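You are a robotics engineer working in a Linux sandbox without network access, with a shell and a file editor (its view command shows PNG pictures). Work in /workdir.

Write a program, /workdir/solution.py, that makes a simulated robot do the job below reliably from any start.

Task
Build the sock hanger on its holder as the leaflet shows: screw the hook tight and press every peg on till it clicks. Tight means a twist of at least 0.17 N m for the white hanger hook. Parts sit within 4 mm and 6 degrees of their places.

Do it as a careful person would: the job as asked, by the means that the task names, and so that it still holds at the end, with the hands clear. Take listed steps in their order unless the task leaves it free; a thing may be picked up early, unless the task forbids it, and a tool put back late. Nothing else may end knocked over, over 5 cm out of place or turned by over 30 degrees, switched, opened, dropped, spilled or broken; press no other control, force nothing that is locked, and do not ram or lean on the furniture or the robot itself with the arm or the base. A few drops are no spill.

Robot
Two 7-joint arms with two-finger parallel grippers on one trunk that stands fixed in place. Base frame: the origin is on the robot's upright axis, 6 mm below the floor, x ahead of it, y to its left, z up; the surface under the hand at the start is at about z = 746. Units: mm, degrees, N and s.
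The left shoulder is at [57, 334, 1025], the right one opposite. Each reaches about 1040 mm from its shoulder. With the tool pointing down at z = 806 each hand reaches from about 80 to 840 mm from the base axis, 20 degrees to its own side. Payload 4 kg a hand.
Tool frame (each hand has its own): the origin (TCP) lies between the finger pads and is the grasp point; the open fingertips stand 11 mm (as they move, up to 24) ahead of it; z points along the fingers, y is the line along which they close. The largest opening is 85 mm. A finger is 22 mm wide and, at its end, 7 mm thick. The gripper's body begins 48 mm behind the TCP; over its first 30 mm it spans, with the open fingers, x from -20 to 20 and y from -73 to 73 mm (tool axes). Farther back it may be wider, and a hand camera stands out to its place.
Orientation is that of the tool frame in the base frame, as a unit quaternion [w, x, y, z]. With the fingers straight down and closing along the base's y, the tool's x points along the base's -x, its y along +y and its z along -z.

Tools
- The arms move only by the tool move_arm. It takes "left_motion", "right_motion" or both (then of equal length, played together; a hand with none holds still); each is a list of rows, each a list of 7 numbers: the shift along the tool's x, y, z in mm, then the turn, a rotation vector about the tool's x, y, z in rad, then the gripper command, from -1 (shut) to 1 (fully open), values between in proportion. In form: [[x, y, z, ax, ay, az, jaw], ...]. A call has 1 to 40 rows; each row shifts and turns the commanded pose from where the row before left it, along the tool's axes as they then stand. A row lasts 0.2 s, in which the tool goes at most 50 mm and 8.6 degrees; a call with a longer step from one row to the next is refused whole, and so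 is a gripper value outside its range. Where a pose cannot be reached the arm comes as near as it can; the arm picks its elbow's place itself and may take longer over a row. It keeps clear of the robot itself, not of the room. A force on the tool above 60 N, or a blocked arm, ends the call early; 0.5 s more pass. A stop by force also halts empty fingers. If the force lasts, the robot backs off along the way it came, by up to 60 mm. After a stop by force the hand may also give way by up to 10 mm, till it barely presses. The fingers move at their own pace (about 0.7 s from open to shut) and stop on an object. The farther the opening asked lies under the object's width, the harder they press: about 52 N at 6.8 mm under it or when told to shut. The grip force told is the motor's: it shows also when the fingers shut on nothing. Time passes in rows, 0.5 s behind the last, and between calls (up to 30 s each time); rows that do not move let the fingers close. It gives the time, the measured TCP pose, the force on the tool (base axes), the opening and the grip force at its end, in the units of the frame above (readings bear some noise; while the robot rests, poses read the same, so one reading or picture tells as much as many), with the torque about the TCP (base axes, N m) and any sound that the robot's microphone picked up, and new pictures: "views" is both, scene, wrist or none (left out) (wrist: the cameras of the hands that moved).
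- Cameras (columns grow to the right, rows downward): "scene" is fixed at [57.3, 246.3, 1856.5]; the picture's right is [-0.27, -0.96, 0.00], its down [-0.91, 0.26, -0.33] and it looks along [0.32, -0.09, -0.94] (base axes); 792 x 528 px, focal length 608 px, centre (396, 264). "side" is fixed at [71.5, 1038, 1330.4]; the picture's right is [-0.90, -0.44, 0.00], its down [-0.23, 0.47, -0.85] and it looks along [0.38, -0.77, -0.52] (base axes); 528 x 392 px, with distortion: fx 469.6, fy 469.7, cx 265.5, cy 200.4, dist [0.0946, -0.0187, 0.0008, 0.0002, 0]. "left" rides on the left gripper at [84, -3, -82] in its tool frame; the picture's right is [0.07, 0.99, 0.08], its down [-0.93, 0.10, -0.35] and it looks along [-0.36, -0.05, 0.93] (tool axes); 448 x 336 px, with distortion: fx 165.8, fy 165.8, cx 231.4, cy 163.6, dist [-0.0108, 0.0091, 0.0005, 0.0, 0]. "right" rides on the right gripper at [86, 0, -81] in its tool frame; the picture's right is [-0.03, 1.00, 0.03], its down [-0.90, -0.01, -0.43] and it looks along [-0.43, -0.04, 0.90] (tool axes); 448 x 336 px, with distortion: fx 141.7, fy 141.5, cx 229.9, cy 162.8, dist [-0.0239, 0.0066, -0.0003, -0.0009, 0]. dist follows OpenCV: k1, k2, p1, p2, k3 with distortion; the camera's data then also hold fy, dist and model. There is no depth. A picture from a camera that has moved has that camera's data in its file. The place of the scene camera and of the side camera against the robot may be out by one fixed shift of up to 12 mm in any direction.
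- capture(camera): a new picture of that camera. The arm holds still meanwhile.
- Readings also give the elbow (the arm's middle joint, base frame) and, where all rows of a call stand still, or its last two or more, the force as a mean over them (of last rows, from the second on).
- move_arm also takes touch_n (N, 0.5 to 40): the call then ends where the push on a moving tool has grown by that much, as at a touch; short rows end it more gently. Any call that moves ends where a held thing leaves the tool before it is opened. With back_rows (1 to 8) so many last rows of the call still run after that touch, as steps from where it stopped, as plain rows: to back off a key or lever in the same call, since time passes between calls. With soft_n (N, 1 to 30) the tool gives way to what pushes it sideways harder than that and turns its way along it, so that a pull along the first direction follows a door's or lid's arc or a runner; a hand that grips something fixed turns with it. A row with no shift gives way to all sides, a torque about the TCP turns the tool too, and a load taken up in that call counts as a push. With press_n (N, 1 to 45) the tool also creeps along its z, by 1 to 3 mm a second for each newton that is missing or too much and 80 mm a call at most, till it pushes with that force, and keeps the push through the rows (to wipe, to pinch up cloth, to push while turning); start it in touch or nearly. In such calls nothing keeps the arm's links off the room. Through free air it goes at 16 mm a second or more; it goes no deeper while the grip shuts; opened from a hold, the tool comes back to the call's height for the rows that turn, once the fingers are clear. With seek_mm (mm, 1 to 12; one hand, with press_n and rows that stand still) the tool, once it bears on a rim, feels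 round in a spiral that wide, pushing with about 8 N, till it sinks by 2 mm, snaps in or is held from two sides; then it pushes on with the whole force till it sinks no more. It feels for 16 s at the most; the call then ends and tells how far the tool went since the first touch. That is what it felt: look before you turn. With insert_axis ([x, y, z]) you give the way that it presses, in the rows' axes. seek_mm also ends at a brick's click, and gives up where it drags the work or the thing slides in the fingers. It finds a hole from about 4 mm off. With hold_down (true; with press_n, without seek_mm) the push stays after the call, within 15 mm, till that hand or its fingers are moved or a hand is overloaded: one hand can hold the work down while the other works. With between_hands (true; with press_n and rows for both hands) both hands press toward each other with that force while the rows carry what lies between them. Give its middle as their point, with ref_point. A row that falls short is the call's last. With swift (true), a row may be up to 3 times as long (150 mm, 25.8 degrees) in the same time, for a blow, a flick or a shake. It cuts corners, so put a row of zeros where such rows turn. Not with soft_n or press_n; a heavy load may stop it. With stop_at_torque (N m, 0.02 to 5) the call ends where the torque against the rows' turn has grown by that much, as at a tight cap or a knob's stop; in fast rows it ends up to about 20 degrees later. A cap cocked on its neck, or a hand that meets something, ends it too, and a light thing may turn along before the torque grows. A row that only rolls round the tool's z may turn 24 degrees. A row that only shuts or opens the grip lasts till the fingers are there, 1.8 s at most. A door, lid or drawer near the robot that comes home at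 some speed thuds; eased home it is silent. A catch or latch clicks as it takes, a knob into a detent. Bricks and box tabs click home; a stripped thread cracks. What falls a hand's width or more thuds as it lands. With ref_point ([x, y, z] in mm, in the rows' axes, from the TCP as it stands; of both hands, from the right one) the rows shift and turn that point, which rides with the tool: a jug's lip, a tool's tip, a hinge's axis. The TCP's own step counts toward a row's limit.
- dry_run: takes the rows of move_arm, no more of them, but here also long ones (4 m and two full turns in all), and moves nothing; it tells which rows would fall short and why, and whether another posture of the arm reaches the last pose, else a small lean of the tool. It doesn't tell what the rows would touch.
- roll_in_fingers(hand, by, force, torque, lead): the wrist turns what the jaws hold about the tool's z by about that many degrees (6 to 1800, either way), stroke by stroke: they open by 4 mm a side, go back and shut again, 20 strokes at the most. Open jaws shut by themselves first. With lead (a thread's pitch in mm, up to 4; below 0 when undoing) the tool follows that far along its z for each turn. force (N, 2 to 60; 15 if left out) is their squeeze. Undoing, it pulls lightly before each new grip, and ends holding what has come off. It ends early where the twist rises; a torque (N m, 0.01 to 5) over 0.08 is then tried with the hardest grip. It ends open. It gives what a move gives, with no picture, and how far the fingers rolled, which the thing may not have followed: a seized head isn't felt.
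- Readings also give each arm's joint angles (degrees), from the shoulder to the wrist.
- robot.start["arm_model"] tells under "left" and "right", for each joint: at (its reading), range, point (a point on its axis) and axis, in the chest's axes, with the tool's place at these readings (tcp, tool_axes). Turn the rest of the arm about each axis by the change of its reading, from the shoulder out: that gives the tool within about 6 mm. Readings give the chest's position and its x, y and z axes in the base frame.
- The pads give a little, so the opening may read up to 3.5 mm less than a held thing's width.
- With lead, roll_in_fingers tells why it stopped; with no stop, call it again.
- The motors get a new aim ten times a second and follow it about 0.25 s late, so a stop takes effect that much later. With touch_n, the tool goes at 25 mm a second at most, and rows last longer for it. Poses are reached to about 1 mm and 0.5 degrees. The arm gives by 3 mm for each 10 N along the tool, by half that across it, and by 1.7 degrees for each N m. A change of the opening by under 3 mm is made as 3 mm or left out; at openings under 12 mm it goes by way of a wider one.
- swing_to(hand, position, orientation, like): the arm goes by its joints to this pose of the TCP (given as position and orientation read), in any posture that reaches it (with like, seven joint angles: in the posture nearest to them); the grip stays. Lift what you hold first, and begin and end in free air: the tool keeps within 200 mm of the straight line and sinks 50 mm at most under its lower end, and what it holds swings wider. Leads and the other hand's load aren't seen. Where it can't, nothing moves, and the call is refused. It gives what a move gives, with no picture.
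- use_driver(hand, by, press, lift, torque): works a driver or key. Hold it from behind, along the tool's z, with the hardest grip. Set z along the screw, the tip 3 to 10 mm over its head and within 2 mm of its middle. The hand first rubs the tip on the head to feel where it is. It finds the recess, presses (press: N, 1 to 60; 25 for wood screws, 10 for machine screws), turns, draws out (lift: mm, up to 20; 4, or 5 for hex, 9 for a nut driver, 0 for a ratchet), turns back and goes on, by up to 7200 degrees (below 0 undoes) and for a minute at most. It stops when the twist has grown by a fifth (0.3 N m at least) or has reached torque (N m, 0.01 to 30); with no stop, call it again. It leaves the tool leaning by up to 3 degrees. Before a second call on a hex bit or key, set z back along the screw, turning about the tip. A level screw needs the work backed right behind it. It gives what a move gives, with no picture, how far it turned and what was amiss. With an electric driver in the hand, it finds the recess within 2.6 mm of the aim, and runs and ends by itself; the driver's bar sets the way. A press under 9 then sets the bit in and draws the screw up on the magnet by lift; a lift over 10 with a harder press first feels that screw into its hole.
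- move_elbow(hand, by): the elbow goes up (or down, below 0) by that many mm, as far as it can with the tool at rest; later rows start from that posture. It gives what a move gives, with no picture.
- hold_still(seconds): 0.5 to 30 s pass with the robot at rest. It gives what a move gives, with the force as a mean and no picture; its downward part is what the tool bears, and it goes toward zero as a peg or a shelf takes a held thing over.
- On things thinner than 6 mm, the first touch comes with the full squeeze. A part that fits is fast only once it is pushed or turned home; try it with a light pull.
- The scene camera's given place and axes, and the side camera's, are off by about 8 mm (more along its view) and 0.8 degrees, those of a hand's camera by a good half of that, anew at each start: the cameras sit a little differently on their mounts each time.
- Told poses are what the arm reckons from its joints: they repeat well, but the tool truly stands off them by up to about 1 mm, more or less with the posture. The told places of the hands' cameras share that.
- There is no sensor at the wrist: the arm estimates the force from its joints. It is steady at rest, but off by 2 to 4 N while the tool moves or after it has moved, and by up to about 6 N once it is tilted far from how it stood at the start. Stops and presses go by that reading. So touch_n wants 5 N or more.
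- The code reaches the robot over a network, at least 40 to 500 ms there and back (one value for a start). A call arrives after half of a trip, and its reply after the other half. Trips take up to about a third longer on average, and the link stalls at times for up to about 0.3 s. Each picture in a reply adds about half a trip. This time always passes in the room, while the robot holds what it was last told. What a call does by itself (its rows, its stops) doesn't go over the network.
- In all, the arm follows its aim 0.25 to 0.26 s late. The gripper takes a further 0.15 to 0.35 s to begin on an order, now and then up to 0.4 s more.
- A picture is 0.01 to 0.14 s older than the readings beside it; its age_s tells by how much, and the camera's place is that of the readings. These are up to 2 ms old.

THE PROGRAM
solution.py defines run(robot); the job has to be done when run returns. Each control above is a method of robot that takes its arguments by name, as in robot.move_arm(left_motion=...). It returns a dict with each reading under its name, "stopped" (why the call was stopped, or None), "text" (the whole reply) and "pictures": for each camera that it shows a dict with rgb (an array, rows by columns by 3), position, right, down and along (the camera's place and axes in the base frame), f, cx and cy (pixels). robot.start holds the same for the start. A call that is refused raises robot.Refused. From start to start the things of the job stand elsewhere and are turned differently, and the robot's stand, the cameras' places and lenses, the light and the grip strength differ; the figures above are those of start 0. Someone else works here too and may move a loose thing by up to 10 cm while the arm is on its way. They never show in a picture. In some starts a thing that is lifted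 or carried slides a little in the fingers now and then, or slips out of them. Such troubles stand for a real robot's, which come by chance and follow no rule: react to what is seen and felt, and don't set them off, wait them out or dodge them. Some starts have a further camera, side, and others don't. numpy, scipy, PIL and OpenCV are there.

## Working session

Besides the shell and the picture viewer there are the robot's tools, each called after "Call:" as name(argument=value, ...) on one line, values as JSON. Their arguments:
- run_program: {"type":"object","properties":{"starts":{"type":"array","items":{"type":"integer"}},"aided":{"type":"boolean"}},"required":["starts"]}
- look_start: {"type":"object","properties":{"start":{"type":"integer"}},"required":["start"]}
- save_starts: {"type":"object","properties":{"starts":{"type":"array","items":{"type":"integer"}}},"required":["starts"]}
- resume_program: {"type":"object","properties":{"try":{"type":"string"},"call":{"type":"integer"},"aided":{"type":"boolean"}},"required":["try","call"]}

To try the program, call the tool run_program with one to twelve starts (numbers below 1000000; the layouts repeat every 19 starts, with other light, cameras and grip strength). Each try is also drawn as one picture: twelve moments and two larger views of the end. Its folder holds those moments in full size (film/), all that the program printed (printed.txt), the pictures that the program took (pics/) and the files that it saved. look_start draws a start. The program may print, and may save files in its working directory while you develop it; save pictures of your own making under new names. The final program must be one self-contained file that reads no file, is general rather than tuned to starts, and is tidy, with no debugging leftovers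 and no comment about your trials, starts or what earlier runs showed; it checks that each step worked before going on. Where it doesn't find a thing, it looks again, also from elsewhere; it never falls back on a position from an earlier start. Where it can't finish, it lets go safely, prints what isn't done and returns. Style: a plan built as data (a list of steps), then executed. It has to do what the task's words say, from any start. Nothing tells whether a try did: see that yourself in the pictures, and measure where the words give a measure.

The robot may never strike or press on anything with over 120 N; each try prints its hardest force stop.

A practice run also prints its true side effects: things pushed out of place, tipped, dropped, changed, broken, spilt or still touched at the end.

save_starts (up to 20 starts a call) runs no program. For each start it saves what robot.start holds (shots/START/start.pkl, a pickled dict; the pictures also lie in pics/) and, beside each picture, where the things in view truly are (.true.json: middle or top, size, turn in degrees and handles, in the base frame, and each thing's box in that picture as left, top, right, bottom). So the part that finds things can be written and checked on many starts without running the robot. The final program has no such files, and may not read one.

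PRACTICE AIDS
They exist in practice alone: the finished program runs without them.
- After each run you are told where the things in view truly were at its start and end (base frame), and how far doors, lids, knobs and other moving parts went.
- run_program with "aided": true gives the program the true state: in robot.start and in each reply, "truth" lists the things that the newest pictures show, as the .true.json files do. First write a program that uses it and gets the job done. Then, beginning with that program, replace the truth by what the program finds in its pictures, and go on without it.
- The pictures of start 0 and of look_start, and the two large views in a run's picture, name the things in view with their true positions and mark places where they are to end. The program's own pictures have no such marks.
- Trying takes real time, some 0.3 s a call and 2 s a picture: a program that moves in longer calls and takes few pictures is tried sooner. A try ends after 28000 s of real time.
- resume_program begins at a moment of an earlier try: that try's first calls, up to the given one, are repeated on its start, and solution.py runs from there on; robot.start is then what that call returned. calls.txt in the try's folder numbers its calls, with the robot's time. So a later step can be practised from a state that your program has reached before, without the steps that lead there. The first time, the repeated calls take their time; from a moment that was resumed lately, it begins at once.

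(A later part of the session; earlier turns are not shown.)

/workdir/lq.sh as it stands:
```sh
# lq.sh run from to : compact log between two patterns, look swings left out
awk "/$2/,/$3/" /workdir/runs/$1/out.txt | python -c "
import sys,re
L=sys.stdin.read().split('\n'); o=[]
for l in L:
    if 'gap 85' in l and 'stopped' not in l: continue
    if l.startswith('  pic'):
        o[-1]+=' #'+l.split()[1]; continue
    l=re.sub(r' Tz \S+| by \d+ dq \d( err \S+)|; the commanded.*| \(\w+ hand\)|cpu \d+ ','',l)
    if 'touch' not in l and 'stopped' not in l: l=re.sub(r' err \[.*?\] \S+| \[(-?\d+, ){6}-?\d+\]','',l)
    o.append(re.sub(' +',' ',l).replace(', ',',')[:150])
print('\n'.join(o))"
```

```bash
cd /workdir; cat src/85_work.py
```

```text
# ---------------------------------------------------------------- taking, fitting, pressing and screwing

ABOVE = {"arm": 30.0, "hook": 15.0, "peg": 14.0}
ENTERED = {"arm": 2.0, "hook": 4.0, "peg": 5.0}
TAPS = circle(1.7, 0, 6)[[0, 3, 1, 4, 2, 5]]
SLIDING = [1.5, 1.5, 0.2, 0.3, 2, 0.5]
STEADYING, NOT_TIPPING, PRESSING = 10.0, 16.0, 48.0
TWIST, TWIST_PER_DEGREE, PITCH = 0.28, 0.12, 3.0
SLOT_PLAY, OFF_POST = 3.1, 3.9


class Fitter:
    """The hands' work on one part at a time. `latest` is the carry last begun, and `way_back` undoes it."""

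    def __init__(self, planner):
        self.planner, self.mover, self.rig, self.bench = planner, planner.mover, planner.mover.rig, planner.bench
        self.latest = self.way_back = None

    def hover(self, carry):
        """Go to just above a grasp; gives the picture from there."""
        self.latest, tool = carry, carry.thing.pose @ carry.grasp.pose
        self.rig.grip(carry.hand, carry.grasp.opening)
        self.mover.approach(carry.hand, shift(z=HOVER) @ tool, tool)
        return self.rig.capture(carry.hand)

    def confirm(self, thing, shot):
        """Measure a loose thing in a close picture."""
        bench, before, count = self.bench, thing.pose, len(self.bench.things)
        views = bench.views([shot], thing)
        sureness = rating(thing, views, LYING, [6, 4, 2.5, 1.5])
        swapped = Thing(thing.name, thing.shape, thing.colour, upright(thing.middle, 180) @ shift(*-thing.middle) @ thing.pose)
        if thing.name == "arm" and (other := rating(swapped, views, LYING, [6, 4, 2.5, 1.5])) > sureness:
            thing.pose, sureness = swapped.pose, other
        changed = max(apart(before, thing.pose)) > 6
        if sureness < (0.8 if changed else 0.45):
            bench.forget(thing)
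        bench.forget_moved(shot, thing)
        if changed or len(bench.things) < count:
            raise Trouble(f"the {thing.name} or a thing near it is not where it was seen")

    def holds(self, carry):
        return abs(self.rig.gap(carry.hand) - carry.grasp.width) < 2.5

    def seize(self, carry):
        """Go down to a grasp and shut the fingers; gives the tool's pose."""
        rig, hand, tool = self.rig, carry.hand, carry.thing.pose @ carry.grasp.pose
        self.mover.line(hand, shift(z=HOVER - 12) @ tool, tool, step=5, rest=1, touch_n=9)
        rig.grip(hand, SHUT)
        if not self.holds(carry):
            raise Trouble(f"the fingers shut to {rig.gap(hand):.1f} mm, which is not the {carry.thing.name}'s width")
        return tool

    def pick(self, carry):
        """Take a part from where it lies, or out of the other hand."""
        rig, mover, (thing, _, hand, grasp), giver = self.rig, self.mover, carry, OTHER[carry.hand]
        self.confirm(thing, self.hover(carry))
        tool, self.way_back = self.seize(carry), carry._replace(seat=self.bench.spot(thing.pose))
        mover.loads[hand] = thing, inverse(rig.pose(hand)) @ thing.pose
        if mover.loads.pop(giver, None):
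            self.way_back = self.planner.clearing(thing, hand, grasp, self.bench.spots(thing))[1]
            rig.grip(giver, rig.gap(giver) + 2 * PLAY)
            mover.line(giver, rig.aim[giver] @ shift(z=-HOVER), step=12)
        self.lift(carry, tool)

    def lift(self, carry, tool):
        """Lift a gripped part with a light pull at most.

        A peg on a pin is first turned straight, lest a wing hook under the arm; if it still holds fast, it is home.
        """
        rig, (thing, _, hand, _) = self.rig, carry
        if pin := self.bench.pin_under(thing):
            tool = self.tool_for(hand, frame(thing.pose[:3, 3], pin.pose[:3, :3]))
            rig.move(hand, [tool], step=2, angle=4, touch_n=10)
        if not rig.move(hand, [shift(z=LIFT[thing.name]) @ tool], step=5, touch_n=10):
            return
        if rig.gap(hand) < 2:
            raise Trouble(f"the {thing.name} has left the fingers")
        rig.move(hand, [tool], step=5)
        self.way_back = None
        if pin:
            thing.seat, pin.clicked = pin, True
        else:
            self.bench.forget(thing)
        raise Trouble(f"the {thing.name} holds fast")

    def follow(self, hand, way):
        """Go along a narrow way till something is touched; tells at which of its poses the hand is."""
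        self.rig.move(hand, way, step=8, rest=2, touch_n=11)
        return np.argmin([apart(self.rig.pose(hand), pose)[0] for pose in way])

    def draw_out(self, carry):
        """Reach into a tight place and bring a part out; if something is in the way, come out empty."""
        rig, (thing, _, hand, grasp), (way_in, way_out) = self.rig, carry, carry.grasp.ways
        rig.grip(hand, grasp.opening)
        self.mover.approach(hand, way_in[0], way_in[-1], way_out[-1])
        rest = way_in[self.follow(hand, way_in)::-1]
        if apart(rig.pose(hand), way_in[-1])[0] < 4:
            rig.grip(hand, SHUT)
            rest = way_out[self.follow(hand, way_out):]
            if len(rest) == 1 and rig.gap(hand) > 2:
                self.mover.loads[hand] = thing, inverse(grasp.pose)
                self.way_back = self.planner.clearing(thing, hand, grasp, self.bench.spots(thing))[1]
                return
            rig.grip(hand, grasp.opening)
        rig.move(hand, rest, step=8)
        self.bench.forget(thing)
        raise Trouble(f"the {thing.name} did not come out")

    def shove(self, thing):
        """Push a part out of a tight place with a borrowed peg."""
        rig, (carry, way) = self.rig, self.planner.shove(thing)
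        self.pick(carry)
        self.mover.approach(carry.hand, way[0], *way[-2:])
        rig.move(carry.hand, way[self.follow(carry.hand, way)::-1], step=8)
        self.bench.forget(thing)
        self.lay_down(carry)

    def load_pose(self, hand):
        return self.rig.pose(hand) @ self.mover.loads[hand][1]

    def tool_for(self, hand, pose):
        """The tool's pose that puts its load at a pose."""
        return pose @ inverse(self.mover.loads[hand][1])

    def sight_load(self, hand, doubt=False):
        """See how the part sits in the fingers; if it seems to have slid, the other hand looks too. Gives the picture."""
        rig, bench, (thing, held) = self.rig, self.bench, self.mover.loads[hand]
        if rig.gap(hand) < 2:
            raise Trouble(f"the {thing.name} has left the fingers")
        shot = rig.capture(hand)
        thing.pose, pads = shot.tool @ held, shot.tool @ shift(z=17)
        pose, share = refine(thing, bench.views([shot], thing), SLIDING, [8, 5, 3, 2, 1.5], pads)
        doubt = doubt or share < 0.4 or max(apart(pose, thing.pose)) > 1.8
        if doubt and (sides := self.side_views(OTHER[hand], thing, pads[:3, 1])):
            thing.pose, _ = refine(thing, bench.views(sides, thing), [4, 0.5, 4, 0.5, 5, 0.5], [9, 6, 4, 2.5], pads)
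            pose, share = refine(thing, bench.views(sides + [shot], thing), [1.5, 1, 1.5, 0.5, 2, 0.5], [3, 2, 1.5], pads)
            self.mover.park(OTHER[hand])
        else:
            pose = between(thing.pose, pose, 0.6)
        if share > 0.3:
            self.mover.loads[hand] = thing, inverse(shot.tool) @ pose
        return shot

    def side_views(self, hand, thing, axis, count=2):
        """Pictures of a thing from the side, as nearly along an axis as the hand gets."""
        home, shots = unit((self.rig.arms[hand].shoulder - thing.middle) * [1, 1, 0]), []
        self.rig.grip(hand, OPEN)
        for way in sorted(circle(1, 0, 24 // count), key=lambda way: -abs(way @ axis) - way @ home)[:6]:
            if len(shots) < count:
                shots += self.mover.look(hand, thing.middle, 240, wrap(heading(way) - heading(home)), 55 * way)
        return shots

    def sight(self, thing, shots):
        """Where the hub or a fitted arm lies as these pictures have it, or None if they don't show it."""
        bench = self.bench

        def features(shot, pose):
            if thing is bench.hub:
                return [hub_edges(shot, pose, bench.kit)]
            return [(*outline(shot, placed(pose, thing.shape.solids)), thing.colour)]

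        pose, spreads, reaches = thing.pose, [1, 1, 1], [5, 3, 2, 1.5]
        if thing.name == "arm":
            pose, spreads, reaches = bench.swivel(0, 0, bench.skew(thing)) @ thing.seat.pose, [1, 1, 2], [9] + reaches
        values, share = adjust(features, lambda values: bench.swivel(*values) @ pose, spreads, bench.views(shots, thing), reaches)
        if share < 0.45:
            return None
        if thing.name == "arm":
            bench.displace(thing, bench.swivel(*values) @ pose @ inverse(thing.pose))
        return bench.swivel(*values) @ pose

    def sight_seat(self, seat, shot):
        pose = self.sight(seat.parent, [shot])
        if seat.parent.name == "arm" and abs(self.bench.skew(seat.parent)) > OFF_POST:
            raise Trouble("an arm has dropped off its post")
        return seat.pose if pose is None else pose @ seat.offset

    def bring(self, carry):
        """Take the part to just over its seat; a peg's body has to pass beside the arm."""
        mover, hand, name, seat = self.mover, carry.hand, carry.thing.name, carry.seat.pose
        mover.approach(hand, *strokes(name, self.tool_for(hand, seat)))
        if name == "peg":
            if abs(carry.grasp.pose[1, 1]) < 0.5:
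                self.sight_load(hand)
            mover.line(hand, *(self.tool_for(hand, seat @ shift(0, -5, rise)) for rise in (90, 24)), step=12)
        mover.line(hand, self.tool_for(hand, shift(z=ABOVE[name]) @ seat), step=10, rest=2)

    def lower(self, carry, seat):
        """Let the part down into its seat, feeling for it if need be; tells whether it has gone in.

        A pin is felt for by taps round it, since rubbing on it would drag the arm off its post.
        """
        rig, hand, name = self.rig, carry.hand, carry.thing.name
        idle, gap, on_pin = rig.force(hand)[2], rig.gap(hand), carry.seat.parent.name == "arm"

        def rise():
            return (self.load_pose(hand) - seat)[2, 3]

        def is_short():
            return rise() > ENTERED[name] and not rig.clicked() and rig.gap(hand) > max(gap - 2.5, 2)

        def descend(aim, top):
            rig.move(hand, [self.tool_for(hand, shift(z=z) @ aim) for z in (top, -5)], step=2, touch_n=6)

        descend(seat, max(rise(), ABOVE[name]) - 2)
        for tap in TAPS:
            if on_pin and is_short():
                rig.shift(hand, 5 * Z)
                descend(seat @ shift(*tap), rise())
        if is_short() and carry.seat.parent is self.bench.hub:
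            rig.stay(hand, 5, press_n=10, seek_mm=4, insert_axis=(-rig.aim[hand][2, :3]).tolist())
        entered = rig.clicked() or -3.5 < rise() < ENTERED[name]
        for _ in range(4):
            if (excess := rig.force(hand)[2] - idle) > 3.5:
                rig.shift(hand, excess / 3 * Z)
        return entered

    def press(self, hand, most):
        """Push down bit by bit, yielding sideways, till it clicks or takes `most` newtons; gives the shift that ends the push."""
        rig = self.rig
        start, idle, sent = rig.pose(hand), rig.force(hand), np.zeros(3)
        for _ in range(30):
            force, moved = rig.force(hand) - idle, (rig.pose(hand) - start)[:3, 3]
            if rig.clicked() or force[2] + 4 > most or moved[2] < -3:
                break
            step = np.r_[force[:2] / 3 - moved[:2] / 2, -2]
            sent += step
            if rig.shift(hand, step):
                return np.zeros(3)
        return moved - sent

    def straighten(self, hand, seat):
        """With a peg on its pin: set it straight, and by it the arm over its post."""
        arm, held = seat.parent, self.load_pose(hand)
        meant = arm.seat.pose @ seat.offset
        pose = meant @ shift(*apply(inverse(meant), held[:3, 3]) * [1, 0, 1])
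        if max(apart(pose, held)) > 1.5:
            self.rig.move(hand, [self.tool_for(hand, pose)], step=1.5, angle=1.5, touch_n=10)
            self.bench.displace(arm, arm.seat.pose @ inverse(arm.pose))

    def poke(self, pegs):
        """Set a free hand's shut fingers on the cap of one of these fitted pegs; gives that hand."""
        carry = self.planner.hold(pegs, POKES)
        self.check(carry.thing, self.hover(carry))
        hand, tool = carry.hand, carry.thing.pose @ carry.grasp.pose
        self.mover.line(hand, shift(z=12) @ tool, step=10, rest=1)
        self.mover.leaning.add(hand)
        self.rig.move(hand, [shift(z=-7) @ tool], step=2, touch_n=6)
        if abs((self.rig.pose(hand) - tool)[2, 3] - 0.5) > 5:
            raise Trouble("the fingers did not meet the peg's cap at its height")
        return hand

    def press_on(self, hand, seat):
        """Press a peg till it clicks. Where that would tip the hanger, the other hand holds its far side down."""
        rig, tips = self.rig, self.bench.overhangs(seat)
        rig.shift(hand, self.press(hand, NOT_TIPPING if tips else PRESSING))
        if tips and not rig.clicked():
            helper = self.poke([peg for peg in self.bench.named("peg")
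                                if peg.seat and peg.seat.clicked and peg.pose[:3, 0] @ seat.pose[:3, 0] < 0])
            release = self.press(helper, STEADYING)
            rig.shift(hand, self.press(hand, PRESSING))
            rig.shift(helper, release)
            self.let_go(helper)

    def place(self, carry):
        """Put the part that the hand holds into its seat."""
        rig, (thing, seat, hand, _) = self.rig, carry
        self.bring(carry)
        over = rig.aim[hand]
        rig.sounds.clear()
        for doubt in (False, True, False):
            entered = self.lower(carry, self.sight_seat(seat, self.sight_load(hand, doubt)))
            if not self.holds(carry):
                self.way_back = None
                self.bench.forget(thing)
                raise Trouble(f"the {thing.name} has slipped from the fingers at its seat")
            if entered:
                break
            self.mover.line(hand, shift(z=(over - rig.aim[hand])[2, 3]) @ rig.aim[hand], over, step=4, rest=2)
        else:
            raise Trouble(f"the {thing.name} does not go in")
        thing.pose, self.way_back = self.load_pose(hand), None
        if thing.name == "peg" and not rig.clicked():
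            self.straighten(hand, seat)
            self.press_on(hand, seat)
        thing.pose, thing.seat, seat.clicked = self.load_pose(hand), seat, rig.clicked()
        self.let_go(hand)
        self.check(thing, rig.capture(hand))

    def lay_down(self, carry):
        """Put the part that the hand holds down on a spot, to be looked for there."""
        rig, (thing, spot, hand, _) = self.rig, carry
        self.mover.approach(hand, *strokes(thing.name, self.tool_for(hand, spot.pose)))
        rig.sounds.clear()
        self.lower(carry, spot.pose)
        thing.pose, self.way_back = self.load_pose(hand), None
        self.let_go(hand)
        self.bench.forget(thing)

    def hold_out(self, carry):
        """Hold a part upright in the air, and see with the other hand how it sits in the fingers."""
        bench, (thing, spot, hand, _) = self.bench, carry
        tool = self.tool_for(hand, spot.pose)
        self.mover.approach(hand, tool, tool @ shift(z=-HOVER))
        thing.pose = self.load_pose(hand)
        views = bench.views(self.side_views(OTHER[hand], thing, Z, 3), thing)
        poses = [thing.pose] + poses_along(thing.shape, apply(thing.pose, thing.shape.bulk))
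        tried = [Thing(thing.name, thing.shape, thing.colour, pose) for pose in poses]
        ratings = [rating(other, views, ANYHOW, [8, 6, 4, 3, 2, 1.5]) for other in tried]
        if max(ratings) < 0.5:
            raise Trouble(f"the {thing.name} is not seen in the fingers")
        thing.pose = tried[np.argmax(ratings)].pose
        self.mover.loads[hand] = thing, inverse(self.rig.pose(hand)) @ thing.pose

    def carry_out(self, carry):
        if not carry.hand:
            self.shove(carry.thing)
            return
        (self.draw_out if carry.grasp.ways else self.pick)(carry)
        if carry.seat.parent is not self.bench.stand:
            self.place(carry)
        elif carry.seat.pose[2, 3] > self.bench.hub.pose[2, 3] + AMPLE:
            self.hold_out(carry)
        else:
            self.lay_down(carry)

    def let_go(self, hand):
        rig = self.rig
        self.mover.loads.pop(hand, None)
        self.mover.leaning.discard(hand)
        if rig.opening[hand] == SHUT and rig.gap(hand) > 2:
            rig.grip(hand, min(rig.gap(hand) + PLAY, OPEN))
        rig.move(hand, [shift(z=rise) @ rig.aim[hand] for rise in (4, 12, HOVER)], step=15, rest=2)

    def check(self, thing, shot):
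        """See that a part sits in its seat; a click is proof enough."""
        seat = thing.seat
        if thing.name == "peg":
            self.sight(seat.parent, [shot])
        if not seat.clicked:
            if rating(thing, self.bench.views([shot], thing), [1, 1, 1, 1, 1, 2], [5, 3, 2, 1.5]) < 0.45:
                self.bench.forget(thing)
                raise Trouble(f"the {thing.name} is not seen in its seat")
            if not thing.sits_in(seat):
                self.bench.forget(thing)
                raise Trouble("the {} seems {:.1f} mm and {:.0f} degrees off its seat".format(thing.name, *apart(thing.pose, seat.pose)))
        if thing.name != "hook":
            thing.pose = seat.pose

    def press_home(self, peg):
        """Press a peg that sits loose on its pin with shut fingers."""
        self.rig.sounds.clear()
        hand = self.poke([peg])
        self.press_on(hand, peg.seat)
        peg.seat.clicked = self.rig.clicked()
        self.let_go(hand)
        if not peg.seat.clicked:
            peg.seat = None
            raise Trouble("the peg does not click")

    def square(self, arm):
        """Take hold of a fitted arm and set it over its post; unless others are caught beside theirs, turn them back by it."""
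        bench, carry = self.bench, self.planner.hold([arm], grasps(self.bench.kit, "arm"))
        self.sight(arm, [self.hover(carry)])
        tool, skew, others = self.seize(carry), bench.skew(arm), [bench.skew(other) for other in bench.named("arm") if other is not arm]
        along = abs(np.median(others)) > 1 and np.abs(others).max() < OFF_POST
        beyond, back = (bench.swivel(0, 0, -skew - extra) for extra in (along * np.copysign(SLOT_PLAY, np.median(others)), 0))
        lifted = [shift(z=1.5 if abs(skew) < OFF_POST else 4) @ pose for pose in (tool, tool, beyond @ tool, back @ tool, back @ tool)]
        self.rig.move(carry.hand, lifted + [back @ tool], step=1.5, rest=1, touch_n=12)
        bench.displace(arm, back)
        self.let_go(carry.hand)

    def screw(self, hook):
        """Turn the hook home stroke by stroke, the last ones short, lest the hub give way and turn the arms off their posts."""
        rig, mover, size = self.rig, self.mover, self.bench.kit.scale
        top = shift(z=(Kit.RING_HEIGHT + Kit.RING_RADIUS) * size + 11) @ FINGERS_DOWN
        hub = self.bench.hub.pose[:3, 3]

        def height():
            return max(hook.pose[2, 3] - hub[2], 0)

        def tool(angle, rise=0.0):
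            return upright(hub + (height() + rise) * Z, angle) @ top

        def ease(hand):
            """The cost of a hand's work, and the tool's yaw at which its wrist is not rolled."""
            level = heading(hub - rig.arms[hand].shoulder)
            return mover.best(hand, [tool(level, 35), tool(level)])[1] + 0.4 * (hand in mover.parked), level, hand

        _, level, hand = min(map(ease, HANDS))
        rig.grip(hand, 30)
        twist, firm, limit = 0.0, 0, TWIST + 0.04
        for _ in range(10):
            yaw = level + 35 + wrap(heading(hook.pose[:3, 0]) - level - 35, 180)
            mover.approach(hand, tool(yaw, 35), tool(yaw))
            mover.line(hand, tool(yaw), step=5, rest=1, touch_n=9)
            for _ in range(30):
                if height() > 4.5 * size:
                    angle, pace, most = 360, 6, limit + 0.08
                elif twist < 0.12:
                    angle, pace, most = 36, 1, limit
                else:
                    angle, pace, most = max(TWIST + 0.11 - twist, 0.04) / TWIST_PER_DEGREE, 1, 2 * TWIST
                turned, twist = self.twist(hand, min(angle, yaw - level + 90), pace, most)
                yaw, hook.pose = yaw - turned, hook.pose @ upright(-turned / 360 * PITCH * Z, -turned)
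                firm = firm + 1 if twist > TWIST else 0
                limit = min(limit + 0.04 * (turned < 12 and twist < 0.12), 2 * TWIST)
                if firm == 2 or yaw < level - 85:
                    break
            mover.line(hand, tool(yaw, 35))
            if firm == 2:
                break
        if firm < 2 or height() > 3.5:
            raise Trouble("the hook does not come down tight")
        hook.pose[2, 3] = hub[2]

    def twist(self, hand, angle, pace, most):
        """Grip the hook, turn it and let go; tells how far it went and the twist that was let off at the end."""
        rig = self.rig
        rig.grip(hand, SHUT)
        if abs(rig.gap(hand) - 2 * Kit.WIRE * self.bench.kit.scale) > 2.5:
            raise Trouble("the fingers did not find the hook")
        start = rig.pose(hand)
        path = [rig.aim[hand] @ upright(part / 360 * PITCH * Z, part) for part in (angle / 3, 2 * angle / 3, angle)]
        rig.move(hand, path, angle=pace, stop_at_torque=float(most))
        rig.stay(hand, 3)
        turned, twist = (heading((inverse(start) @ rig.pose(hand))[:3, 0]) + 20) % 360 - 20, rig.twist(hand)
        rig.grip(hand, 30)
        rig.stay(hand, 3)
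        return turned, twist - rig.twist(hand)
```

```bash
cd /workdir; cat src/65_bench.py
```

```text
# ---------------------------------------------------------------- what stands on the table

STOCK = [("rack", "warm", 2), ("arm", "teal", 6), ("peg", "yellow", 6), ("peg", "pink", 6), ("hook", "plastic", 1)]
LYING, STANDING = [4, 4, 0.5, 2, 0.5, 5], [1.5, 1.5, 0.5, 1, 1, 2]
RESTING, ANYHOW = [3, 3, 0.1, 0.5, 0.5, 3], [5, 5, 5, 12, 6, 6]
SURE = {"rack": 0.62, "arm": 0.62, "peg": 0.5, "hook": 0.7}


class Bench:
    """The things known to be on the table, and ways to find the others. `leads` are places where things were lost."""

    def __init__(self, holder, scale, shots):
        self.kit = Kit(scale)
        self.table = holder[2, 3] + scale * Kit.TABLE
        self.stand, self.hub = Thing("holder", self.kit.stand, "wood", holder), Thing("hub", self.kit.hub, "white", holder)
        self.leaflet, self.face = find_leaflet(shots, holder[:3, 3], self.table)
        self.things, self.leads, self.used = [self.stand, self.hub, self.leaflet], [], []
        self.seats = {"teal": [Seat(self.hub, self.kit.arm_seat(slot)) for slot in range(6)],
                      "plastic": [Seat(self.hub, upright(8.5 * scale * Z, yaw)) for yaw in range(0, 360, 20)]}

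    def named(self, name, colour=None):
        return [thing for thing in self.things if thing.name == name and colour in (None, thing.colour)]

    def missing(self):
        counts = [(name, colour, count - len(self.named(name, colour))) for name, colour, count in STOCK]
        return [entry for entry in counts if entry[2] > 0]

    def free_seats(self, colour):
        return [seat for seat in self.seats.get(colour, ()) if all(thing.seat is not seat for thing in self.things)]

    def pin_under(self, thing):
        """The free seat on whose pin a peg hangs, however it is turned."""
        return next((seat for seat in self.free_seats(thing.colour) if thing.name == "peg" and apart(seat.pose, thing.pose)[0] < 7), None)

    def forget(self, thing):
        if thing in self.things:
            self.things.remove(thing)
            self.leads.append(np.minimum(thing.middle, [np.inf, np.inf, self.table + 90]))

    def views(self, shots, *without):
        """Each picture with a screen of the robot and the known things."""
        solids = [solid for thing in self.things if thing not in without for solid in thing.solids]
        for shot in shots:
            shot.woods = [thing.solids for thing in self.named("rack") + [self.stand]]
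        return [(shot, heights(shot, shot.robot + solids)) for shot in shots]

    def vacant(self, places):
        """Those places that lie in the work area and off the leaflet."""
        inside = (np.abs(places[:, :2] - self.hub.pose[:2, 3] - [40, 0]) < [400, 660]).all(1) & (places[:, 0] > 170)
        footprint = cKDTree(apply(self.leaflet.pose, self.leaflet.shape.skin)[:, :2])
        return places[inside & (footprint.query(places[:, :2])[0] > 20)]

    def spot(self, pose):
        """A pose off the hanger, as a seat."""
        return Seat(self.stand, inverse(self.stand.pose) @ pose)

    def spots(self, thing):
        """Ways to lay a thing down as it is in roomy places, which lie between places where things lay, and so on the table."""
        used = np.array(self.used)[:, :2]
        places = thinned((used[:, None] + used).reshape(-1, 2) / 2, 30)
        taken = cKDTree(np.vstack([apply(other.pose, other.shape.skin)[:, :2] for other in self.things if other is not thing]))
        beyond = np.linalg.norm(places - self.hub.pose[:2, 3], axis=1) - 160
        worth = np.minimum(np.minimum(taken.query(places)[0], beyond), 170) - np.linalg.norm(np.abs(places) - [500, 250], axis=1) / 5
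        rest = shift(*-thing.middle[:2], 2 - np.vstack(thing.solids)[:, 2].min()) @ thing.pose
        return [self.spot(upright([*place, self.table], yaw) @ rest)
                for place in scattered(places[np.argsort(-worth)[:18]], 3) for yaw in range(0, 360, 45)]

    def overhangs(self, place):
        """Whether a peg or its seat is on the hanger, beyond the posts."""
        *off, rise = (place.pose - self.hub.pose)[:3, 3]
        return rise > 0 and np.hypot(*off) > Kit.POST_RADIUS * self.kit.scale

    def swivel(self, x, y, angle):
        """A small shift, and a turn about the hub."""
        return self.hub.pose @ upright((x, y, 0), angle) @ inverse(self.hub.pose)

    def skew(self, arm):
        """By what angle about the hub a fitted arm is off its post."""
        now, meant = (apply(inverse(self.hub.pose) @ pose, 101 * self.kit.scale * X) for pose in (arm.pose, arm.seat.pose))
        return wrap(heading(now) - heading(meant))

    def displace(self, arm, change):
        """Note that a fitted arm has moved, with its pegs."""
        for thing in [arm] + [peg for peg in self.named("peg") if peg.seat and peg.seat.parent is arm]:
            thing.pose = change @ thing.pose

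    def _admit(self, tried, ratings, count):
        """Add up to `count` of the supposed things, the surest first."""
        for best in np.argsort(ratings)[::-1]:
            thing = tried[best]
            rivals = [other for other in self.things if other.name == thing.name or thing.name in ("hook", "rack") and not thing.seat]
            if count and ratings[best] > SURE[thing.name] and not any(map(thing.overlaps, rivals)):
                self.things.append(thing)
                self.used.append(thing.middle)
                count -= 1

    def search(self, name, colour, shots, count):
        """Add things of a kind that lie on the table in their usual way."""
        shape, views = getattr(self.kit, name), self.views(shots)
        rests = [np.eye(4)] + [rest for rest in shape.rests if name == "hook" and rest[2, 0] < -0.97]
        tried = [Thing(name, shape, colour, pose) for rest in rests if count for pose in
                 itertools.islice(guesses(shape, colour, shift(z=self.table) @ rest, views, self.vacant), 4 + 4 * count)]
        self._admit(tried, [rating(thing, views, LYING, [5, 3, 2, 1.5]) for thing in tried], count)

    def search_rack(self, rack, shots):
        """Add the pegs that stand in a rack's holes."""
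        places = [[rack.pose @ way for way in ways] for ways in self.kit.rack_places()]
        for ways in places:
            tried = [Thing(name, self.kit.peg, colour, pose) for name, colour, _ in self.missing() if name == "peg" for pose in ways]
            if tried and not any(map(tried[0].overlaps, self.named("peg"))):
                others = [solid for other in places if other is not ways for solid in placed(other[0], self.kit.peg.solids[2:])]
                views = [(shot, np.maximum(screen, heights(shot, others))) for shot, screen in self.views(shots)]
                self._admit(tried, [rating(peg, views, STANDING, [2.5, 1.5, 1.5]) for peg in tried], 1)

    def take_stock(self, shots):
        """Look for what is missing where and as such things are laid out."""
        self.search("rack", "warm", shots, 2 - len(self.named("rack")))
        for rack in self.named("rack"):
            self.search_rack(rack, shots)
        for name, colour, count in self.missing():
            if name in ("arm", "hook"):
                self.search(name, colour, shots, count)

    def settled(self, thing):
        """A like thing at rest on the table or on the holder's base."""
        on_base = np.linalg.norm((thing.middle - self.hub.pose[:3, 3])[:2]) < Kit.BASE_RADIUS * self.kit.scale
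        floor = self.table + on_base * (Kit.BASE_TOP - Kit.TABLE) * self.kit.scale
        rest = max(thing.shape.rests, key=lambda rest: rest[2, :3] @ thing.pose[2, :3])
        place = upright([*thing.middle[:2], floor], heading(thing.pose[:3, :3] @ rest[0, :3]))
        return Thing(thing.name, thing.shape, thing.colour, place @ shift(*-apply(rest, thing.shape.middle)[:2]) @ rest)

    def search_round(self, place, shots):
        """Look in close pictures of a place for missing parts, however they lie, and in the free seats."""
        def near(points):
            return self.vacant(points[np.linalg.norm((points - place)[:, :2], axis=1) < 190])

        for rack in self.named("rack"):
            self.search_rack(rack, shots)
        for name, colour, _ in self.missing():
            shape, views = getattr(self.kit, name), self.views(shots)
            if name in ("arm", "peg"):
                poses = poses_along(shape, next(blobs(colour, self.table + np.arange(3, 140, 4), 3, views, near), None))
            else:
                poses = [pose for rest in (shape.rests if name == "hook" else [np.eye(4)]) for pose in
                         itertools.islice(guesses(shape, colour, shift(z=self.table) @ rest, views, near), 3)]
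            tried = [Thing(name, shape, colour, pose) for pose in poses]
            ratings = [rating(thing, views, ANYHOW, [8, 6, 4, 3, 2, 1.5]) for thing in tried]
            for best in np.argsort(ratings)[-8:]:
                tried.append(self.settled(tried[best]))
                ratings.append(rating(tried[-1], views, RESTING, [4, 3, 2, 1.5]) + 0.05)
            for seat in self.free_seats(colour):
                tried.append(Thing(name, shape, colour, seat.pose))
                ratings.append(rating(tried[-1], views, ANYHOW, [8, 6, 4, 3, 2, 1.5]))
            for thing in tried:
                thing.seat = next((seat for seat in self.free_seats(colour) if thing.sits_in(seat)), None)
            self._admit(tried, ratings, 1)

    def traces(self, shots):
        """Places where the colour of a missing part shows."""
        views, levels = self.views(shots), self.table + np.r_[5, 15, 28, 60, 100, 120]
        return [blob.mean(0) for name, colour, _ in self.missing() if name != "rack"
                for blob in itertools.islice(blobs(colour, levels, 6, views, self.vacant), 2)]

    def forget_moved(self, shot, *held):
        """Forget the loose things whose place on the table is in plain sight and empty."""
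        for thing in [thing for thing in self.things[3:] if not thing.seat and thing.name != "peg" and thing not in held]:
            if np.linalg.norm(shot.local(thing.middle)) < 330 and shot.shows(shot.project(thing.middle), 20):
                strength, visible = seen(shot, thing.colour, apply(thing.pose, thing.shape.core), self.views([shot], thing)[0][1])
                if visible.mean() > 0.6 and strength.sum() < 0.12 * visible.sum():
                    for lost in [thing] + [peg for peg in self.named("peg") if not peg.seat and peg.overlaps(thing)]:
                        self.forget(lost)
```

```bash
cd /workdir; sh lq.sh 033_start66 'set the hook' 'not found' | cut -c1-220 | head -70; cat tmp/x5.py
```

```text
STEP set the hook on the hub 0 call 257
 > choose left at [360.6,270.2,768.0] to [406.9,-49.0,861.4] hub tilt 48 w 9
 782 move l [ 400 426 1146] F[-1.8,0.4,1.2] gap 19.6 
 782-787 swing r [ 400 -494 1146] gap 19.6 
 787-797 swing l [411 257 837] gap 19.6  #63
 > confirm true[-0.0,-0.5,-0.2] 178 t94 [0.6,0.5,0.0,0.4,0.2,-0.0] q0.91
 800 move l [411 257 792] err [0.1,0.5,-0.6] 0.1 F[-0.5,-0.3,-1.3] gap 19.6 touch_n=9 
 802 move l [412 258 791] F[-0.3,-0.5,-0.6] gap 8.5 
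 804 move l [411 257 842] err [0.4,-0.4,-0.2] 0.4 F[-2.4,-0.5,-2.4] gap 8.5 touch_n=10 
 804-807 swing l [ 405 110 1017] gap 8.5 
 809 move l [ 404 110 1017] F[-0.8,-1.9,-1.2] gap 45.2 heard: thud
 811 move l [ 404 110 1017] F[-0.8,-2.0,-1.2] gap 45.2 
 812 move l [ 404 110 1017] F[-0.8,-1.9,-1.2] gap 0.0  #64
Could not set the hook on the hub yet: FORCED
 814 move l [ 404 110 1062] F[-4.0,-1.6,-0.2] gap 0.0 
STEP set the hook on the hub 1 call 270 #65 #66 #67 #68
 > search_round [384.9,112.1,825.4] [] hook true[-0.7,0.8,0.8] 179 t108 False
 > choose left at [333.8,269.3,755.1] to [350.0,-0.0,1020.0] holder tilt 108 w 19
 884 move l [401 1 932] F[-2.8,-1.4,-0.2] gap 30.0 
 885 move l [401 1 967] F[-2.1,-1.8,-0.7] gap 30.0 
 885-902 swing l [337 263 878] gap 30.0 
 903 move l [337 263 843] F[-1.4,-1.1,0.0] gap 30.0 
 907 move l [345 263 773] err [-0.2,0.1,0.1] 0.4 F[-0.6,-2.2,0.6] gap 30.0 touch_n=11 
 908 move l [344 263 773] F[-0.6,-2.2,0.5] gap 12.0 
 911 move l [345 263 807] err [0.2,0.1,-0.2] 0.4 F[-1.7,-0.8,-0.6] gap 12.0 touch_n=11 
 911-915 swing l [200 168 869] gap 12.0 
 915-917 swing(2,) l [232 68 968] gap 12.0 
 917-919 swing(2,) l [ 355 12 1058] gap 12.0 
 915-919 swing l [ 355 12 1058] gap 12.0  #69 #70 #71
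 > choose right at [346.2,2.4,1076.4] to [406.9,-49.0,861.4] hub tilt 0 w 9
 960 move r [ 224 14 1165] F[-0.5,-2.4,0.6] gap 19.6 
 962 move r [ 225 13 1200] F[-2.1,-0.7,-0.2] gap 19.6 
 962-972 swing r [ 334 9 1182] gap 19.6  #72
 > confirm true[0.0,0.4,0.5] 179 t13 [-0.1,-0.0,0.1,0.7,-0.1,1.8] q0.93
 975 move r [ 334 9 1137] err [1.3,-0.1,0.3] 0.6 F[-0.4,-0.2,-0.1] gap 19.6 touch_n=9 
 977 move r [ 335 9 1137] F[-0.8,-1.2,-0.3] gap 8.5 
 978 move l [ 355 12 1058] F[-3.5,-7.4,1.0] gap 34.5 
 980 move l [ 375 50 1044] F[-2.1,-8.7,1.0] gap 34.5 
 982 move r [ 334 9 1187] err [0.3,0.3,-31.6] 0.6 F[-0.8,0.2,-0.2] gap 8.5 touch_n=10 stopped in row 6: the force on 
 983 move r [ 334 9 1137] F[-0.2,0.3,-0.2] gap 8.5 
Could not set the hook on the hub yet: the hook holds fast
 986 move l [ 375 50 1089] F[-3.6,-6.8,-0.3] gap 34.5 
 987 move r [ 334 9 1137] F[-0.5,0.1,0.4] gap 19.2 heard: thud
 989 move r [ 334 9 1182] F[-0.5,-0.8,-1.2] gap 19.2 
STEP set the hook on the hub 2 call 315
 991-995 swing r [ 400 -494 1146] gap 19.2  #73 #74 #75 #76
 > search_round [346.3,2.3,825.4] [('hook','plastic',1)] arm true[-0.2,4.0,-0.6] 3 t0 True #77 #78 #79 #80
 > take_stock [('hook','plastic',1)] #81 #82 #83 #84
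 > take_stock [('hook','plastic',1)] #85 #86 #87 #88
 > search_round [250.1,-164.7,750.6] [('hook','plastic',1)] arm true[-0.2,4.0,-0.6] 3 t0 True #89 #90 #91
 > search_round [467.7,569.4,750.4] [('hook','plastic',1)] arm true[-0.2,4.0,-0.6] 3 t0 True
Could not set the hook on the hub yet: not found: 1 hook
STEP set the hook on the hub 3 call 365 #92 #93 #94 #95
 > take_stock [('hook','plastic',1)] #96 #97 #98 #99
 > take_stock [('hook','plastic',1)] #100 #101 #102 #103
 > search_round [264.9,-180.6,749.9] [('hook','plastic',1)] arm true[-0.2,4.0,-0.6] 3 t0 True #104 #105 #106 #107
 > search_round [425.8,-253.3,749.3] [('hook','plastic',1)] arm true[-0.2,4.0,-0.6] 3 t0 True
Could not set the hook on the hub yet: not found: 1 hook
STEP set the hook on the hub 4 call 409 #108 #109 #110 #111
 > take_stock [('hook','plastic',1)] #112 #113 #114 #115
 > take_stock [('hook','plastic',1)] #116 #117 #118 #119
 > search_round [242.5,-3.4,749.7] [('hook','plastic',1)] arm true[-0.2,4.0,-0.6] 3 t0 True #120 #121 #122
 > search_round [301.3,-678.8,753.7] [('hook','plastic',1)] arm true[-0.2,4.0,-0.6] 3 t0 True
Could not set the hook on the hub yet: not found: 1 hook
STEP set the hook on the hub 5 call 465 #123 #124 #125 #126
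 > take_stock [('hook','plastic',1)] #127 #128 #129 #130
 > take_stock [('hook','plastic',1)] #131 #132 #133 #134
 > search_round [252.0,-189.9,750.6] [('hook','plastic',1)] arm true[-0.2,4.0,-0.6] 3 t0 True #135 #136 #137
 > search_round [466.0,568.4,749.5] [('hook','plastic',1)] arm true[-0.2,4.0,-0.6] 3 t0 True
Could not set the hook on the hub yet: not found: 1 hook
import os
SN=int(os.getcwd().split('start')[-1]); RNG=np.random.default_rng(SN); _place=Fitter.place
if SN%19==1: TWIST=0.5
def place_(self,c):
    if JOB.attempt or SN%19==1 or RNG.uniform()>{'arm':.17,'hook':.5,'peg':.2}[c.thing.name]: return _place(self,c)
    rig,h=self.rig,c.hand; goal=strokes(c.thing.name,self.tool_for(h,c.seat.pose))[0]
    for _ in range(19):
        u=RNG.uniform(0,1.2); p=between(rig.aim[h],goal,min(u,1)); p[2,3]=goal[2,3]
        if self.mover.space(c.thing).room(c.thing.shape,p@self.mover.loads[h][1])>10 and self.mover.best(h,[p])[1]<3: break
    self.mover.approach(h,p); rig.grip(h,45); rig.stay(h,6); rig.grip(h,SHUT); rig.capture(h)
    raise Trouble('FORCED')
Fitter.place=place_
def run(robot):
    try: _run(robot)
    except Exception: print('CRASH',traceback.format_exc()[-900:].replace('\n',' | '))
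    _out.write(open('out.txt').read().split('\n')[-2][:60]+'\n')
```

```bash
cd /workdir; cat src/80_plan.py
```

```text
# ---------------------------------------------------------------- choosing part, hand, grasp and seat

HOVER, PLAY, BARRED, HOPELESS = 45.0, 11.0, 100.0, 25.0
LIFT = {"arm": 50.0, "hook": 50.0, "peg": 100.0}
HANDLE = {"arm": (101, 0, 6), "hook": (0, 0, 35), "peg": (0, -12.3, -64)}
PEG_END = np.array([0, -12.3, -89])
Carry = namedtuple("Carry", "thing seat hand grasp")
by_cost = itemgetter(0)


class Grasp:
    """The tool's pose against a part, the width between the fingers there, and how awkward it is.

    The tool comes and goes straight down and up, unless the grasp has `ways` of its own for that.
    """

    def __init__(self, pose, width, cost, ways=None):
        self.pose, self.width, self.cost, self.ways = pose, width, cost, ways
        self.opening = width + PLAY if width else SHUT


def pinches(at, width, cost, tilts, beyond=None, aside=0.0):
    """Grasps that close along the y axis of `at` and lean about it, with the camera on its +x side.

    The tips reach `beyond` its origin, which lies `aside` of their middle; or else they reach down to its level.
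    """
    found = []
    for tilt in tilts:
        depth = -11 * np.tan(np.radians(abs(tilt))) if beyond is None else beyond
        pose = at @ turn(tilt * Y) @ shift(-aside * np.sign(tilt), 0, finger_tip(width) - depth) @ FINGERS_DOWN
        found.append(Grasp(pose, width, cost + (tilt / 40) ** 2 + max(tilt, 0) / 40))
    return found


@lru_cache(maxsize=None)
def grasps(kit, name):
    """The good ways to hold a part for fitting it."""
    size, tilts, found = kit.scale, (0, -12, -24, -36, -48, -58, 12, 24, 36), []
    for side in (0, 180):
        if name == "arm":
            for x, cost in ((42, 0), (54, 0.3), (101, 2)):
                found += pinches(upright((x * size, 0, 3), side), 8 * size, cost + (180 - side) / 200, tilts)
        elif name == "peg":
            found += pinches(upright((0, -3.6 * size, -7.5 * size), side), 20.2 * size, side / 900, tilts, 7.5 * size)
            found += pinches(upright((0, 0, -12.5 * size), side + 90), 13 * size, 1.0, (0, -12, -24, -34, 12, 24))
        else:
            for angle in range(-84, 85, 12):
                wire = shift(z=Kit.RING_HEIGHT * size) @ turn(angle * Y) @ shift(z=Kit.RING_RADIUS * size)
                hidden = angle < -12 if side == 0 else angle > 12
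                found += pinches(wire @ turn(side * Z), 2 * Kit.WIRE * size, (angle / 80) ** 2 + 3 * hidden, [0], 13.5)
    skin = getattr(kit, name).skin
    return [grasp for grasp in found if gripper(round(grasp.width + 4)).distance(apply(inverse(grasp.pose), skin)).min() > 0]


POKES = [poke for yaw in range(0, 360, 30) for poke in pinches(turn(yaw * Z), SHUT, 0, (0, -24, -38, -52, 24), 0, 9.5)]


def strokes(name, tool):
    """The tool's poses on its way straight down to a part or a seat."""
    return [shift(z=rise) @ tool for rise in (LIFT[name], LIFT[name] / 3, 0)]


class Planner:
    """Chooses carries. `failures` counts the troubles for each place, with each grasp and with each hand."""

    def __init__(self, mover):
        self.mover, self.bench, self.failures, self.visited = mover, mover.bench, Counter(), []

    def blame(self, carry):
        self.failures.update(itertools.product(carry[:2], carry[2:]))

    def crossing(self, hand, place):
        """The cost of reaching across, above all where the other hand may have to help."""
        across = -SIDE[hand] * place.pose[1, 3]
        if self.bench.overhangs(place):
            return max(across + SIDE[hand] * self.bench.hub.pose[1, 3], 0) / 40
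        return max(across - 100, 0) / 100

    def costs(self, name, options, place, *without):
        """For each grasp and hand: how awkward it is at a part or seat, and the wrist's roll there."""
        mover, alone = self.mover, isinstance(place, Seat)
        busy = [hand for hand in HANDS if mover.is_busy(hand) and not alone]
        space = mover.space(*without, hands=busy)
        costs, rolls = np.full((len(options), 2), BARRED), np.zeros((len(options), 2))
        for number, grasp in enumerate(options):
            path = strokes(name, place.pose @ grasp.pose)
            _, lopsided, upward, _ = path[-1][2]
            if upward > 0.05 or abs(lopsided) > 0.35:
                continue
            for side, hand in enumerate(HANDS):
                posture, cost = mover.best(hand, path[::2], alone)
                cost += self.failures[place, grasp] + self.failures[place, hand] / 2 + self.crossing(hand, place)
                costs[number, side], rolls[number, side] = BARRED if hand in busy else min(cost, BARRED), posture[6]
            if costs[number].min() < BARRED:
                room = min([space.room(gripper(round(grasp.opening)), pose) for pose in path]
                           + [space.room(gripper(round(grasp.width)), path[-1])])
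                costs[number] += grasp.cost + max(0, 7 - room) / 4 + (room < 1) * HOPELESS + 1 + upward
        return costs, rolls

    def carry_costs(self, name, sources, seats, *without):
        """For each source, seat, good grasp and hand: the carry's cost. A peg's good grasps are known to clear its arm."""
        options = grasps(self.bench.kit, name)
        picks = np.array([self.costs(name, options, source, source, *without) for source in sources])[:, None]
        puts = np.array([self.costs(name, options, seat, *without, *[seat.parent] * (name == "peg"),
                                    *[source for source in sources if apart(source.pose, seat.pose)[0] < 30]) for seat in seats])[None]
        return (picks + puts)[:, :, 0] + np.abs(picks - puts)[:, :, 1] / 300 + [0.4 * (hand in self.mover.parked) for hand in HANDS]

    def choose(self, things, seats):
        """The next carry, such that the other things can still reach the other seats. What is held out or has fallen goes first."""
        name, mover = things[0].name, self.mover
        fallen = [thing for thing in things if thing.pose[2, 2] < 0.9 or self.bench.pin_under(thing)]
        urgent = ([thing for thing, _ in mover.loads.values()] + fallen)[:1]
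        things = urgent or things
        if pin := self.bench.pin_under(things[0]):
            seats = [pin]
        costs = self.carry_costs(name, things, seats, *urgent)
        least = costs.min((2, 3))
        pairs = [pair for pair in zip(*linear_sum_assignment(least ** 1.5)) if least[pair] < HOPELESS]
        if not pairs:
            return self.detour(things[least.min(1).argmin()], seats)

        def carry(pair):
            number, side = np.unravel_index(costs[pair].argmin(), costs[pair].shape)
            return Carry(things[pair[0]], seats[pair[1]], HANDS[side], grasps(self.bench.kit, name)[number])

        def turn_in_line(pair):
            """Parts on or under the hanger go first, then those of the hand that is at work, the awkward ones first."""
            thing = things[pair[0]]
            reach = np.linalg.norm(apply(thing.pose, thing.shape.core)[:, :2] - self.bench.hub.pose[:2, 3], axis=1).min()
            return min(reach, 200 if name == "arm" else 160), carry(pair).hand in mover.parked, -least[pair]

        return carry(min(pairs, key=turn_in_line))

    def snatches(self, thing):
        """Rough grasps that have room, the best first.

        Each is the tool's pose, its opening, the pose to which the fingers turn the thing, and whether they hold it firmly.
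        """
        space, others, found = self.mover.space(), self.mover.space(thing), []
        points = apply(thing.pose, [self.bench.kit.scale * np.array(HANDLE[thing.name]), *thing.shape.core])
        for point, askew in itertools.product(points, range(-60, 61, 10)):
            at = upright([*point[:2], max(point[2] - 10, others.floor(point) + 2)], thing.heading + askew)
            turned, opening = at @ turn(askew * Z) @ inverse(at) @ thing.pose, 28 + abs(askew) // 5
            if askew and others.room(thing.shape, shift(z=6) @ turned) < 0:
                continue
            off = np.linalg.norm(point - points[0])
            cost = abs(askew) / 8 + min(off, 20) / 6
            for side in (0, 180):
                for grasp in pinches(at @ turn(side * Z), 12, cost, (24, 0, -20, -36, -50, -62, -70), 0, 11):
                    if space.room(gripper(opening), grasp.pose) > 0.5:
                        room = others.room(gripper(opening), grasp.pose @ shift(z=-12))
                        found.append((grasp.cost - min(room, 7) / 2, grasp.pose, opening, turned, off < 9 and abs(askew) < 25))
        return [entry[1:] for entry in sorted(found, key=by_cost)]

    def clearing(self, thing, hand, grasp, spots, onward=0.0):
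        """The cost and the carry of laying a thing down on the best of the spots."""
        costs = np.array([self.costs(thing.name, [grasp], spot, thing)[0][0, HANDS.index(hand)] for spot in spots]) + onward
        return costs.min(), Carry(thing, spots[costs.argmin()], hand, grasp)

    def meeting(self, thing, hand, grasp):
        """The cost and the carry of holding a thing out upright, for the other hand to take it."""
        mover, arms, found = self.mover, self.mover.rig.arms, [(BARRED, thing.pose)]
        space, fingers = mover.space(thing), gripper(round(grasp.opening))
        giver = Space([apply(grasp.pose, fingers.skin)], -np.inf, (-np.inf, np.inf))
        takes = [take for take in grasps(self.bench.kit, thing.name) if take.cost < 1.2 and
                 min(giver.room(gripper(round(take.opening)), pose) for pose in strokes(thing.name, take.pose)) > 10]
        for x, y, z, yaw in itertools.product((350, 470), (-160, 0, 160), (240, 340), range(0, 360, 30)) if takes else ():
            pose = upright((x, y, self.bench.table + z), yaw) @ shift(*-thing.shape.middle)
            tool = pose @ grasp.pose
            posture, cost = mover.best(hand, [tool, tool @ shift(z=-HOVER)])
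            off_trunk = apply(tool, -arms[hand].hand * Z)[0] > 220
            if cost < 2 and off_trunk and min(space.room(fingers, tool), space.room(thing.shape, pose)) >= AMPLE:
                beside = arms[hand].links(tuple(posture))
                costs = [arms[OTHER[hand]].best(strokes(thing.name, pose @ take.pose)[::2], beside)[1] for take in takes]
                found.append((cost + min(costs) + np.minimum(costs, 4).mean(), pose))
        cost, pose = min(found, key=by_cost)
        return cost, Carry(thing, self.bench.spot(pose), hand, grasp)

    def detour(self, thing, seats):
        """A carry that brings an awkwardly lying thing to where it will lie better, or to the other hand.

        It has no hand if none can get at the thing.
        """
        mover, found = self.mover, []
        if mover.loads:
            raise Trouble(f"the other hand cannot take the {thing.name} over")
        spots = self.bench.spots(thing)
        onward = np.minimum(self.carry_costs(thing.name, spots, seats, thing).min((1, 2, 3)) / 2, 15)
        for tool, opening, turned, firm in self.snatches(thing)[:30]:
            fingers = gripper(opening), np.eye(4)
            way_in = mover.space().escape(tool, [fingers])[::-1] if len(found) < 6 else []
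            way_out = way_in and mover.space(thing).escape(shift(z=4) @ tool, [fingers, (thing.shape, inverse(tool) @ turned)])
            grasp = Grasp(inverse(turned) @ tool, opening - PLAY, len(found) / 2, (way_in, way_out))
            for hand in HANDS if way_out else ():
                reach = mover.best(hand, [way_in[0], tool, way_out[-1]])[1] + self.crossing(hand, thing)
                if reach < HOPELESS:
                    goals = [self.clearing(thing, hand, grasp, spots, onward)] + ([self.meeting(thing, hand, grasp)] if firm else [])
                    cost, carry = min(goals, key=by_cost)
                    found += [(reach + cost + grasp.cost, carry)] * int(cost < HOPELESS)
        return self.in_turn(found, thing) if found else Carry(thing, None, None, None)

    def in_turn(self, found, thing):
        """The cheapest of the found ways, or the next one each time that the thing is met at the same place again."""
        again = sum(np.linalg.norm(place - thing.middle) < 10 for place in self.visited)
        self.visited.append(thing.middle)
        return sorted(found, key=by_cost)[again % len(found)][1]

    def shoves(self, thing, stick, riders):
        """Strokes by which a held peg's end pushes a thing out: how far from the hub it gets, and the tool's first and last pose."""
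        space, others = self.mover.space(stick), self.mover.space(stick, thing)
        centre, hub = apply(thing.pose, thing.shape.bulk.mean(0)), self.bench.hub.pose[:3, 3]
        at, holding = [*centre[:2], others.floor(centre) + 7], inverse(riders[1][1] @ shift(*self.bench.kit.scale * PEG_END))
        tools = [upright(at, yaw) @ turn(tilt * Y) @ turn(roll * Z) @ holding
                 for tilt, yaw, roll in itertools.product((25, 45, 60), range(0, 360, 10), range(0, 360, 90))]
        ways = apply(turn(thing.heading * Z), circle(1, 0, 12))
        tools = [tool for tool in tools if any(others.room_for(riders, shift(*by * ways[0]) @ tool) > 2 for by in (0, -40, 40))]
        for way in ways:
            free = others.leeway([(thing.shape, np.eye(4))], shift(*16 * way + 6 * Z) @ thing.pose, way, 64) + 24
            for tool in tools if free > 30 and way @ unit((centre - hub) * [1, 1, 0]) > -0.4 else ():
                back = next((by for by in range(16, 80, 8) if space.room_for(riders[1:], shift(*(4 - by) * way) @ tool) > 2), 0)
                first = shift(*-back * way) @ tool
                if back and (length := others.leeway(riders, first, way, free + 8)) > 35:
                    yield np.linalg.norm((centre + (length - 10) * way - hub)[:2]), first, shift(*length * way) @ first

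    def shove(self, thing):
        """How to get at a thing with a peg from a rack as a stick: the carry that borrows the peg, and the tool's way."""
        mover, options, found = self.mover, grasps(self.bench.kit, "peg"), []
        sticks = [peg for peg in self.bench.named("peg") if not peg.seat and peg is not thing]
        costs = np.array([self.costs("peg", options, stick, stick)[0] for stick in sticks])
        for side, hand in enumerate(HANDS if sticks else ()):
            which, number = np.unravel_index(costs[..., side].argmin(), costs.shape[:2])
            stick, grasp = sticks[which], options[number]
            carry = Carry(stick, self.bench.spot(stick.pose), hand, grasp)
            riders = [(gripper(round(grasp.width)), np.eye(4)), (stick.shape, inverse(grasp.pose))]
            ranked = [(costs[which, number, side] + mover.best(hand, stroke)[1] + max(0, 100 - out) / 10, stroke)
                      for out, *stroke in self.shoves(thing, stick, riders)]
            for cost, (first, last) in sorted(ranked, key=by_cost)[:4]:
                if way := cost < HOPELESS and mover.space(stick).escape(first, riders):
                    found.append((cost, (carry, way[::-1] + [last])))
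        if not found:
            self.bench.forget(thing)
            raise Trouble(f"no hand can get at the loose {thing.name}")
        return self.in_turn(found, thing)

    def hold(self, things, options):
        """The easiest way for a free hand to get at one of these fitted parts."""
        costs = np.array([self.costs(thing.name, options, thing, thing)[0] for thing in things])
        costs += [0.4 * (hand in self.mover.parked) for hand in HANDS]
        which, number, side = np.unravel_index(costs.argmin(), costs.shape)
        if costs.min() >= HOPELESS:
            raise Trouble(f"no free hand can get at a fitted {things[0].name}")
        return Carry(things[which], things[which].seat, HANDS[side], options[number])
```

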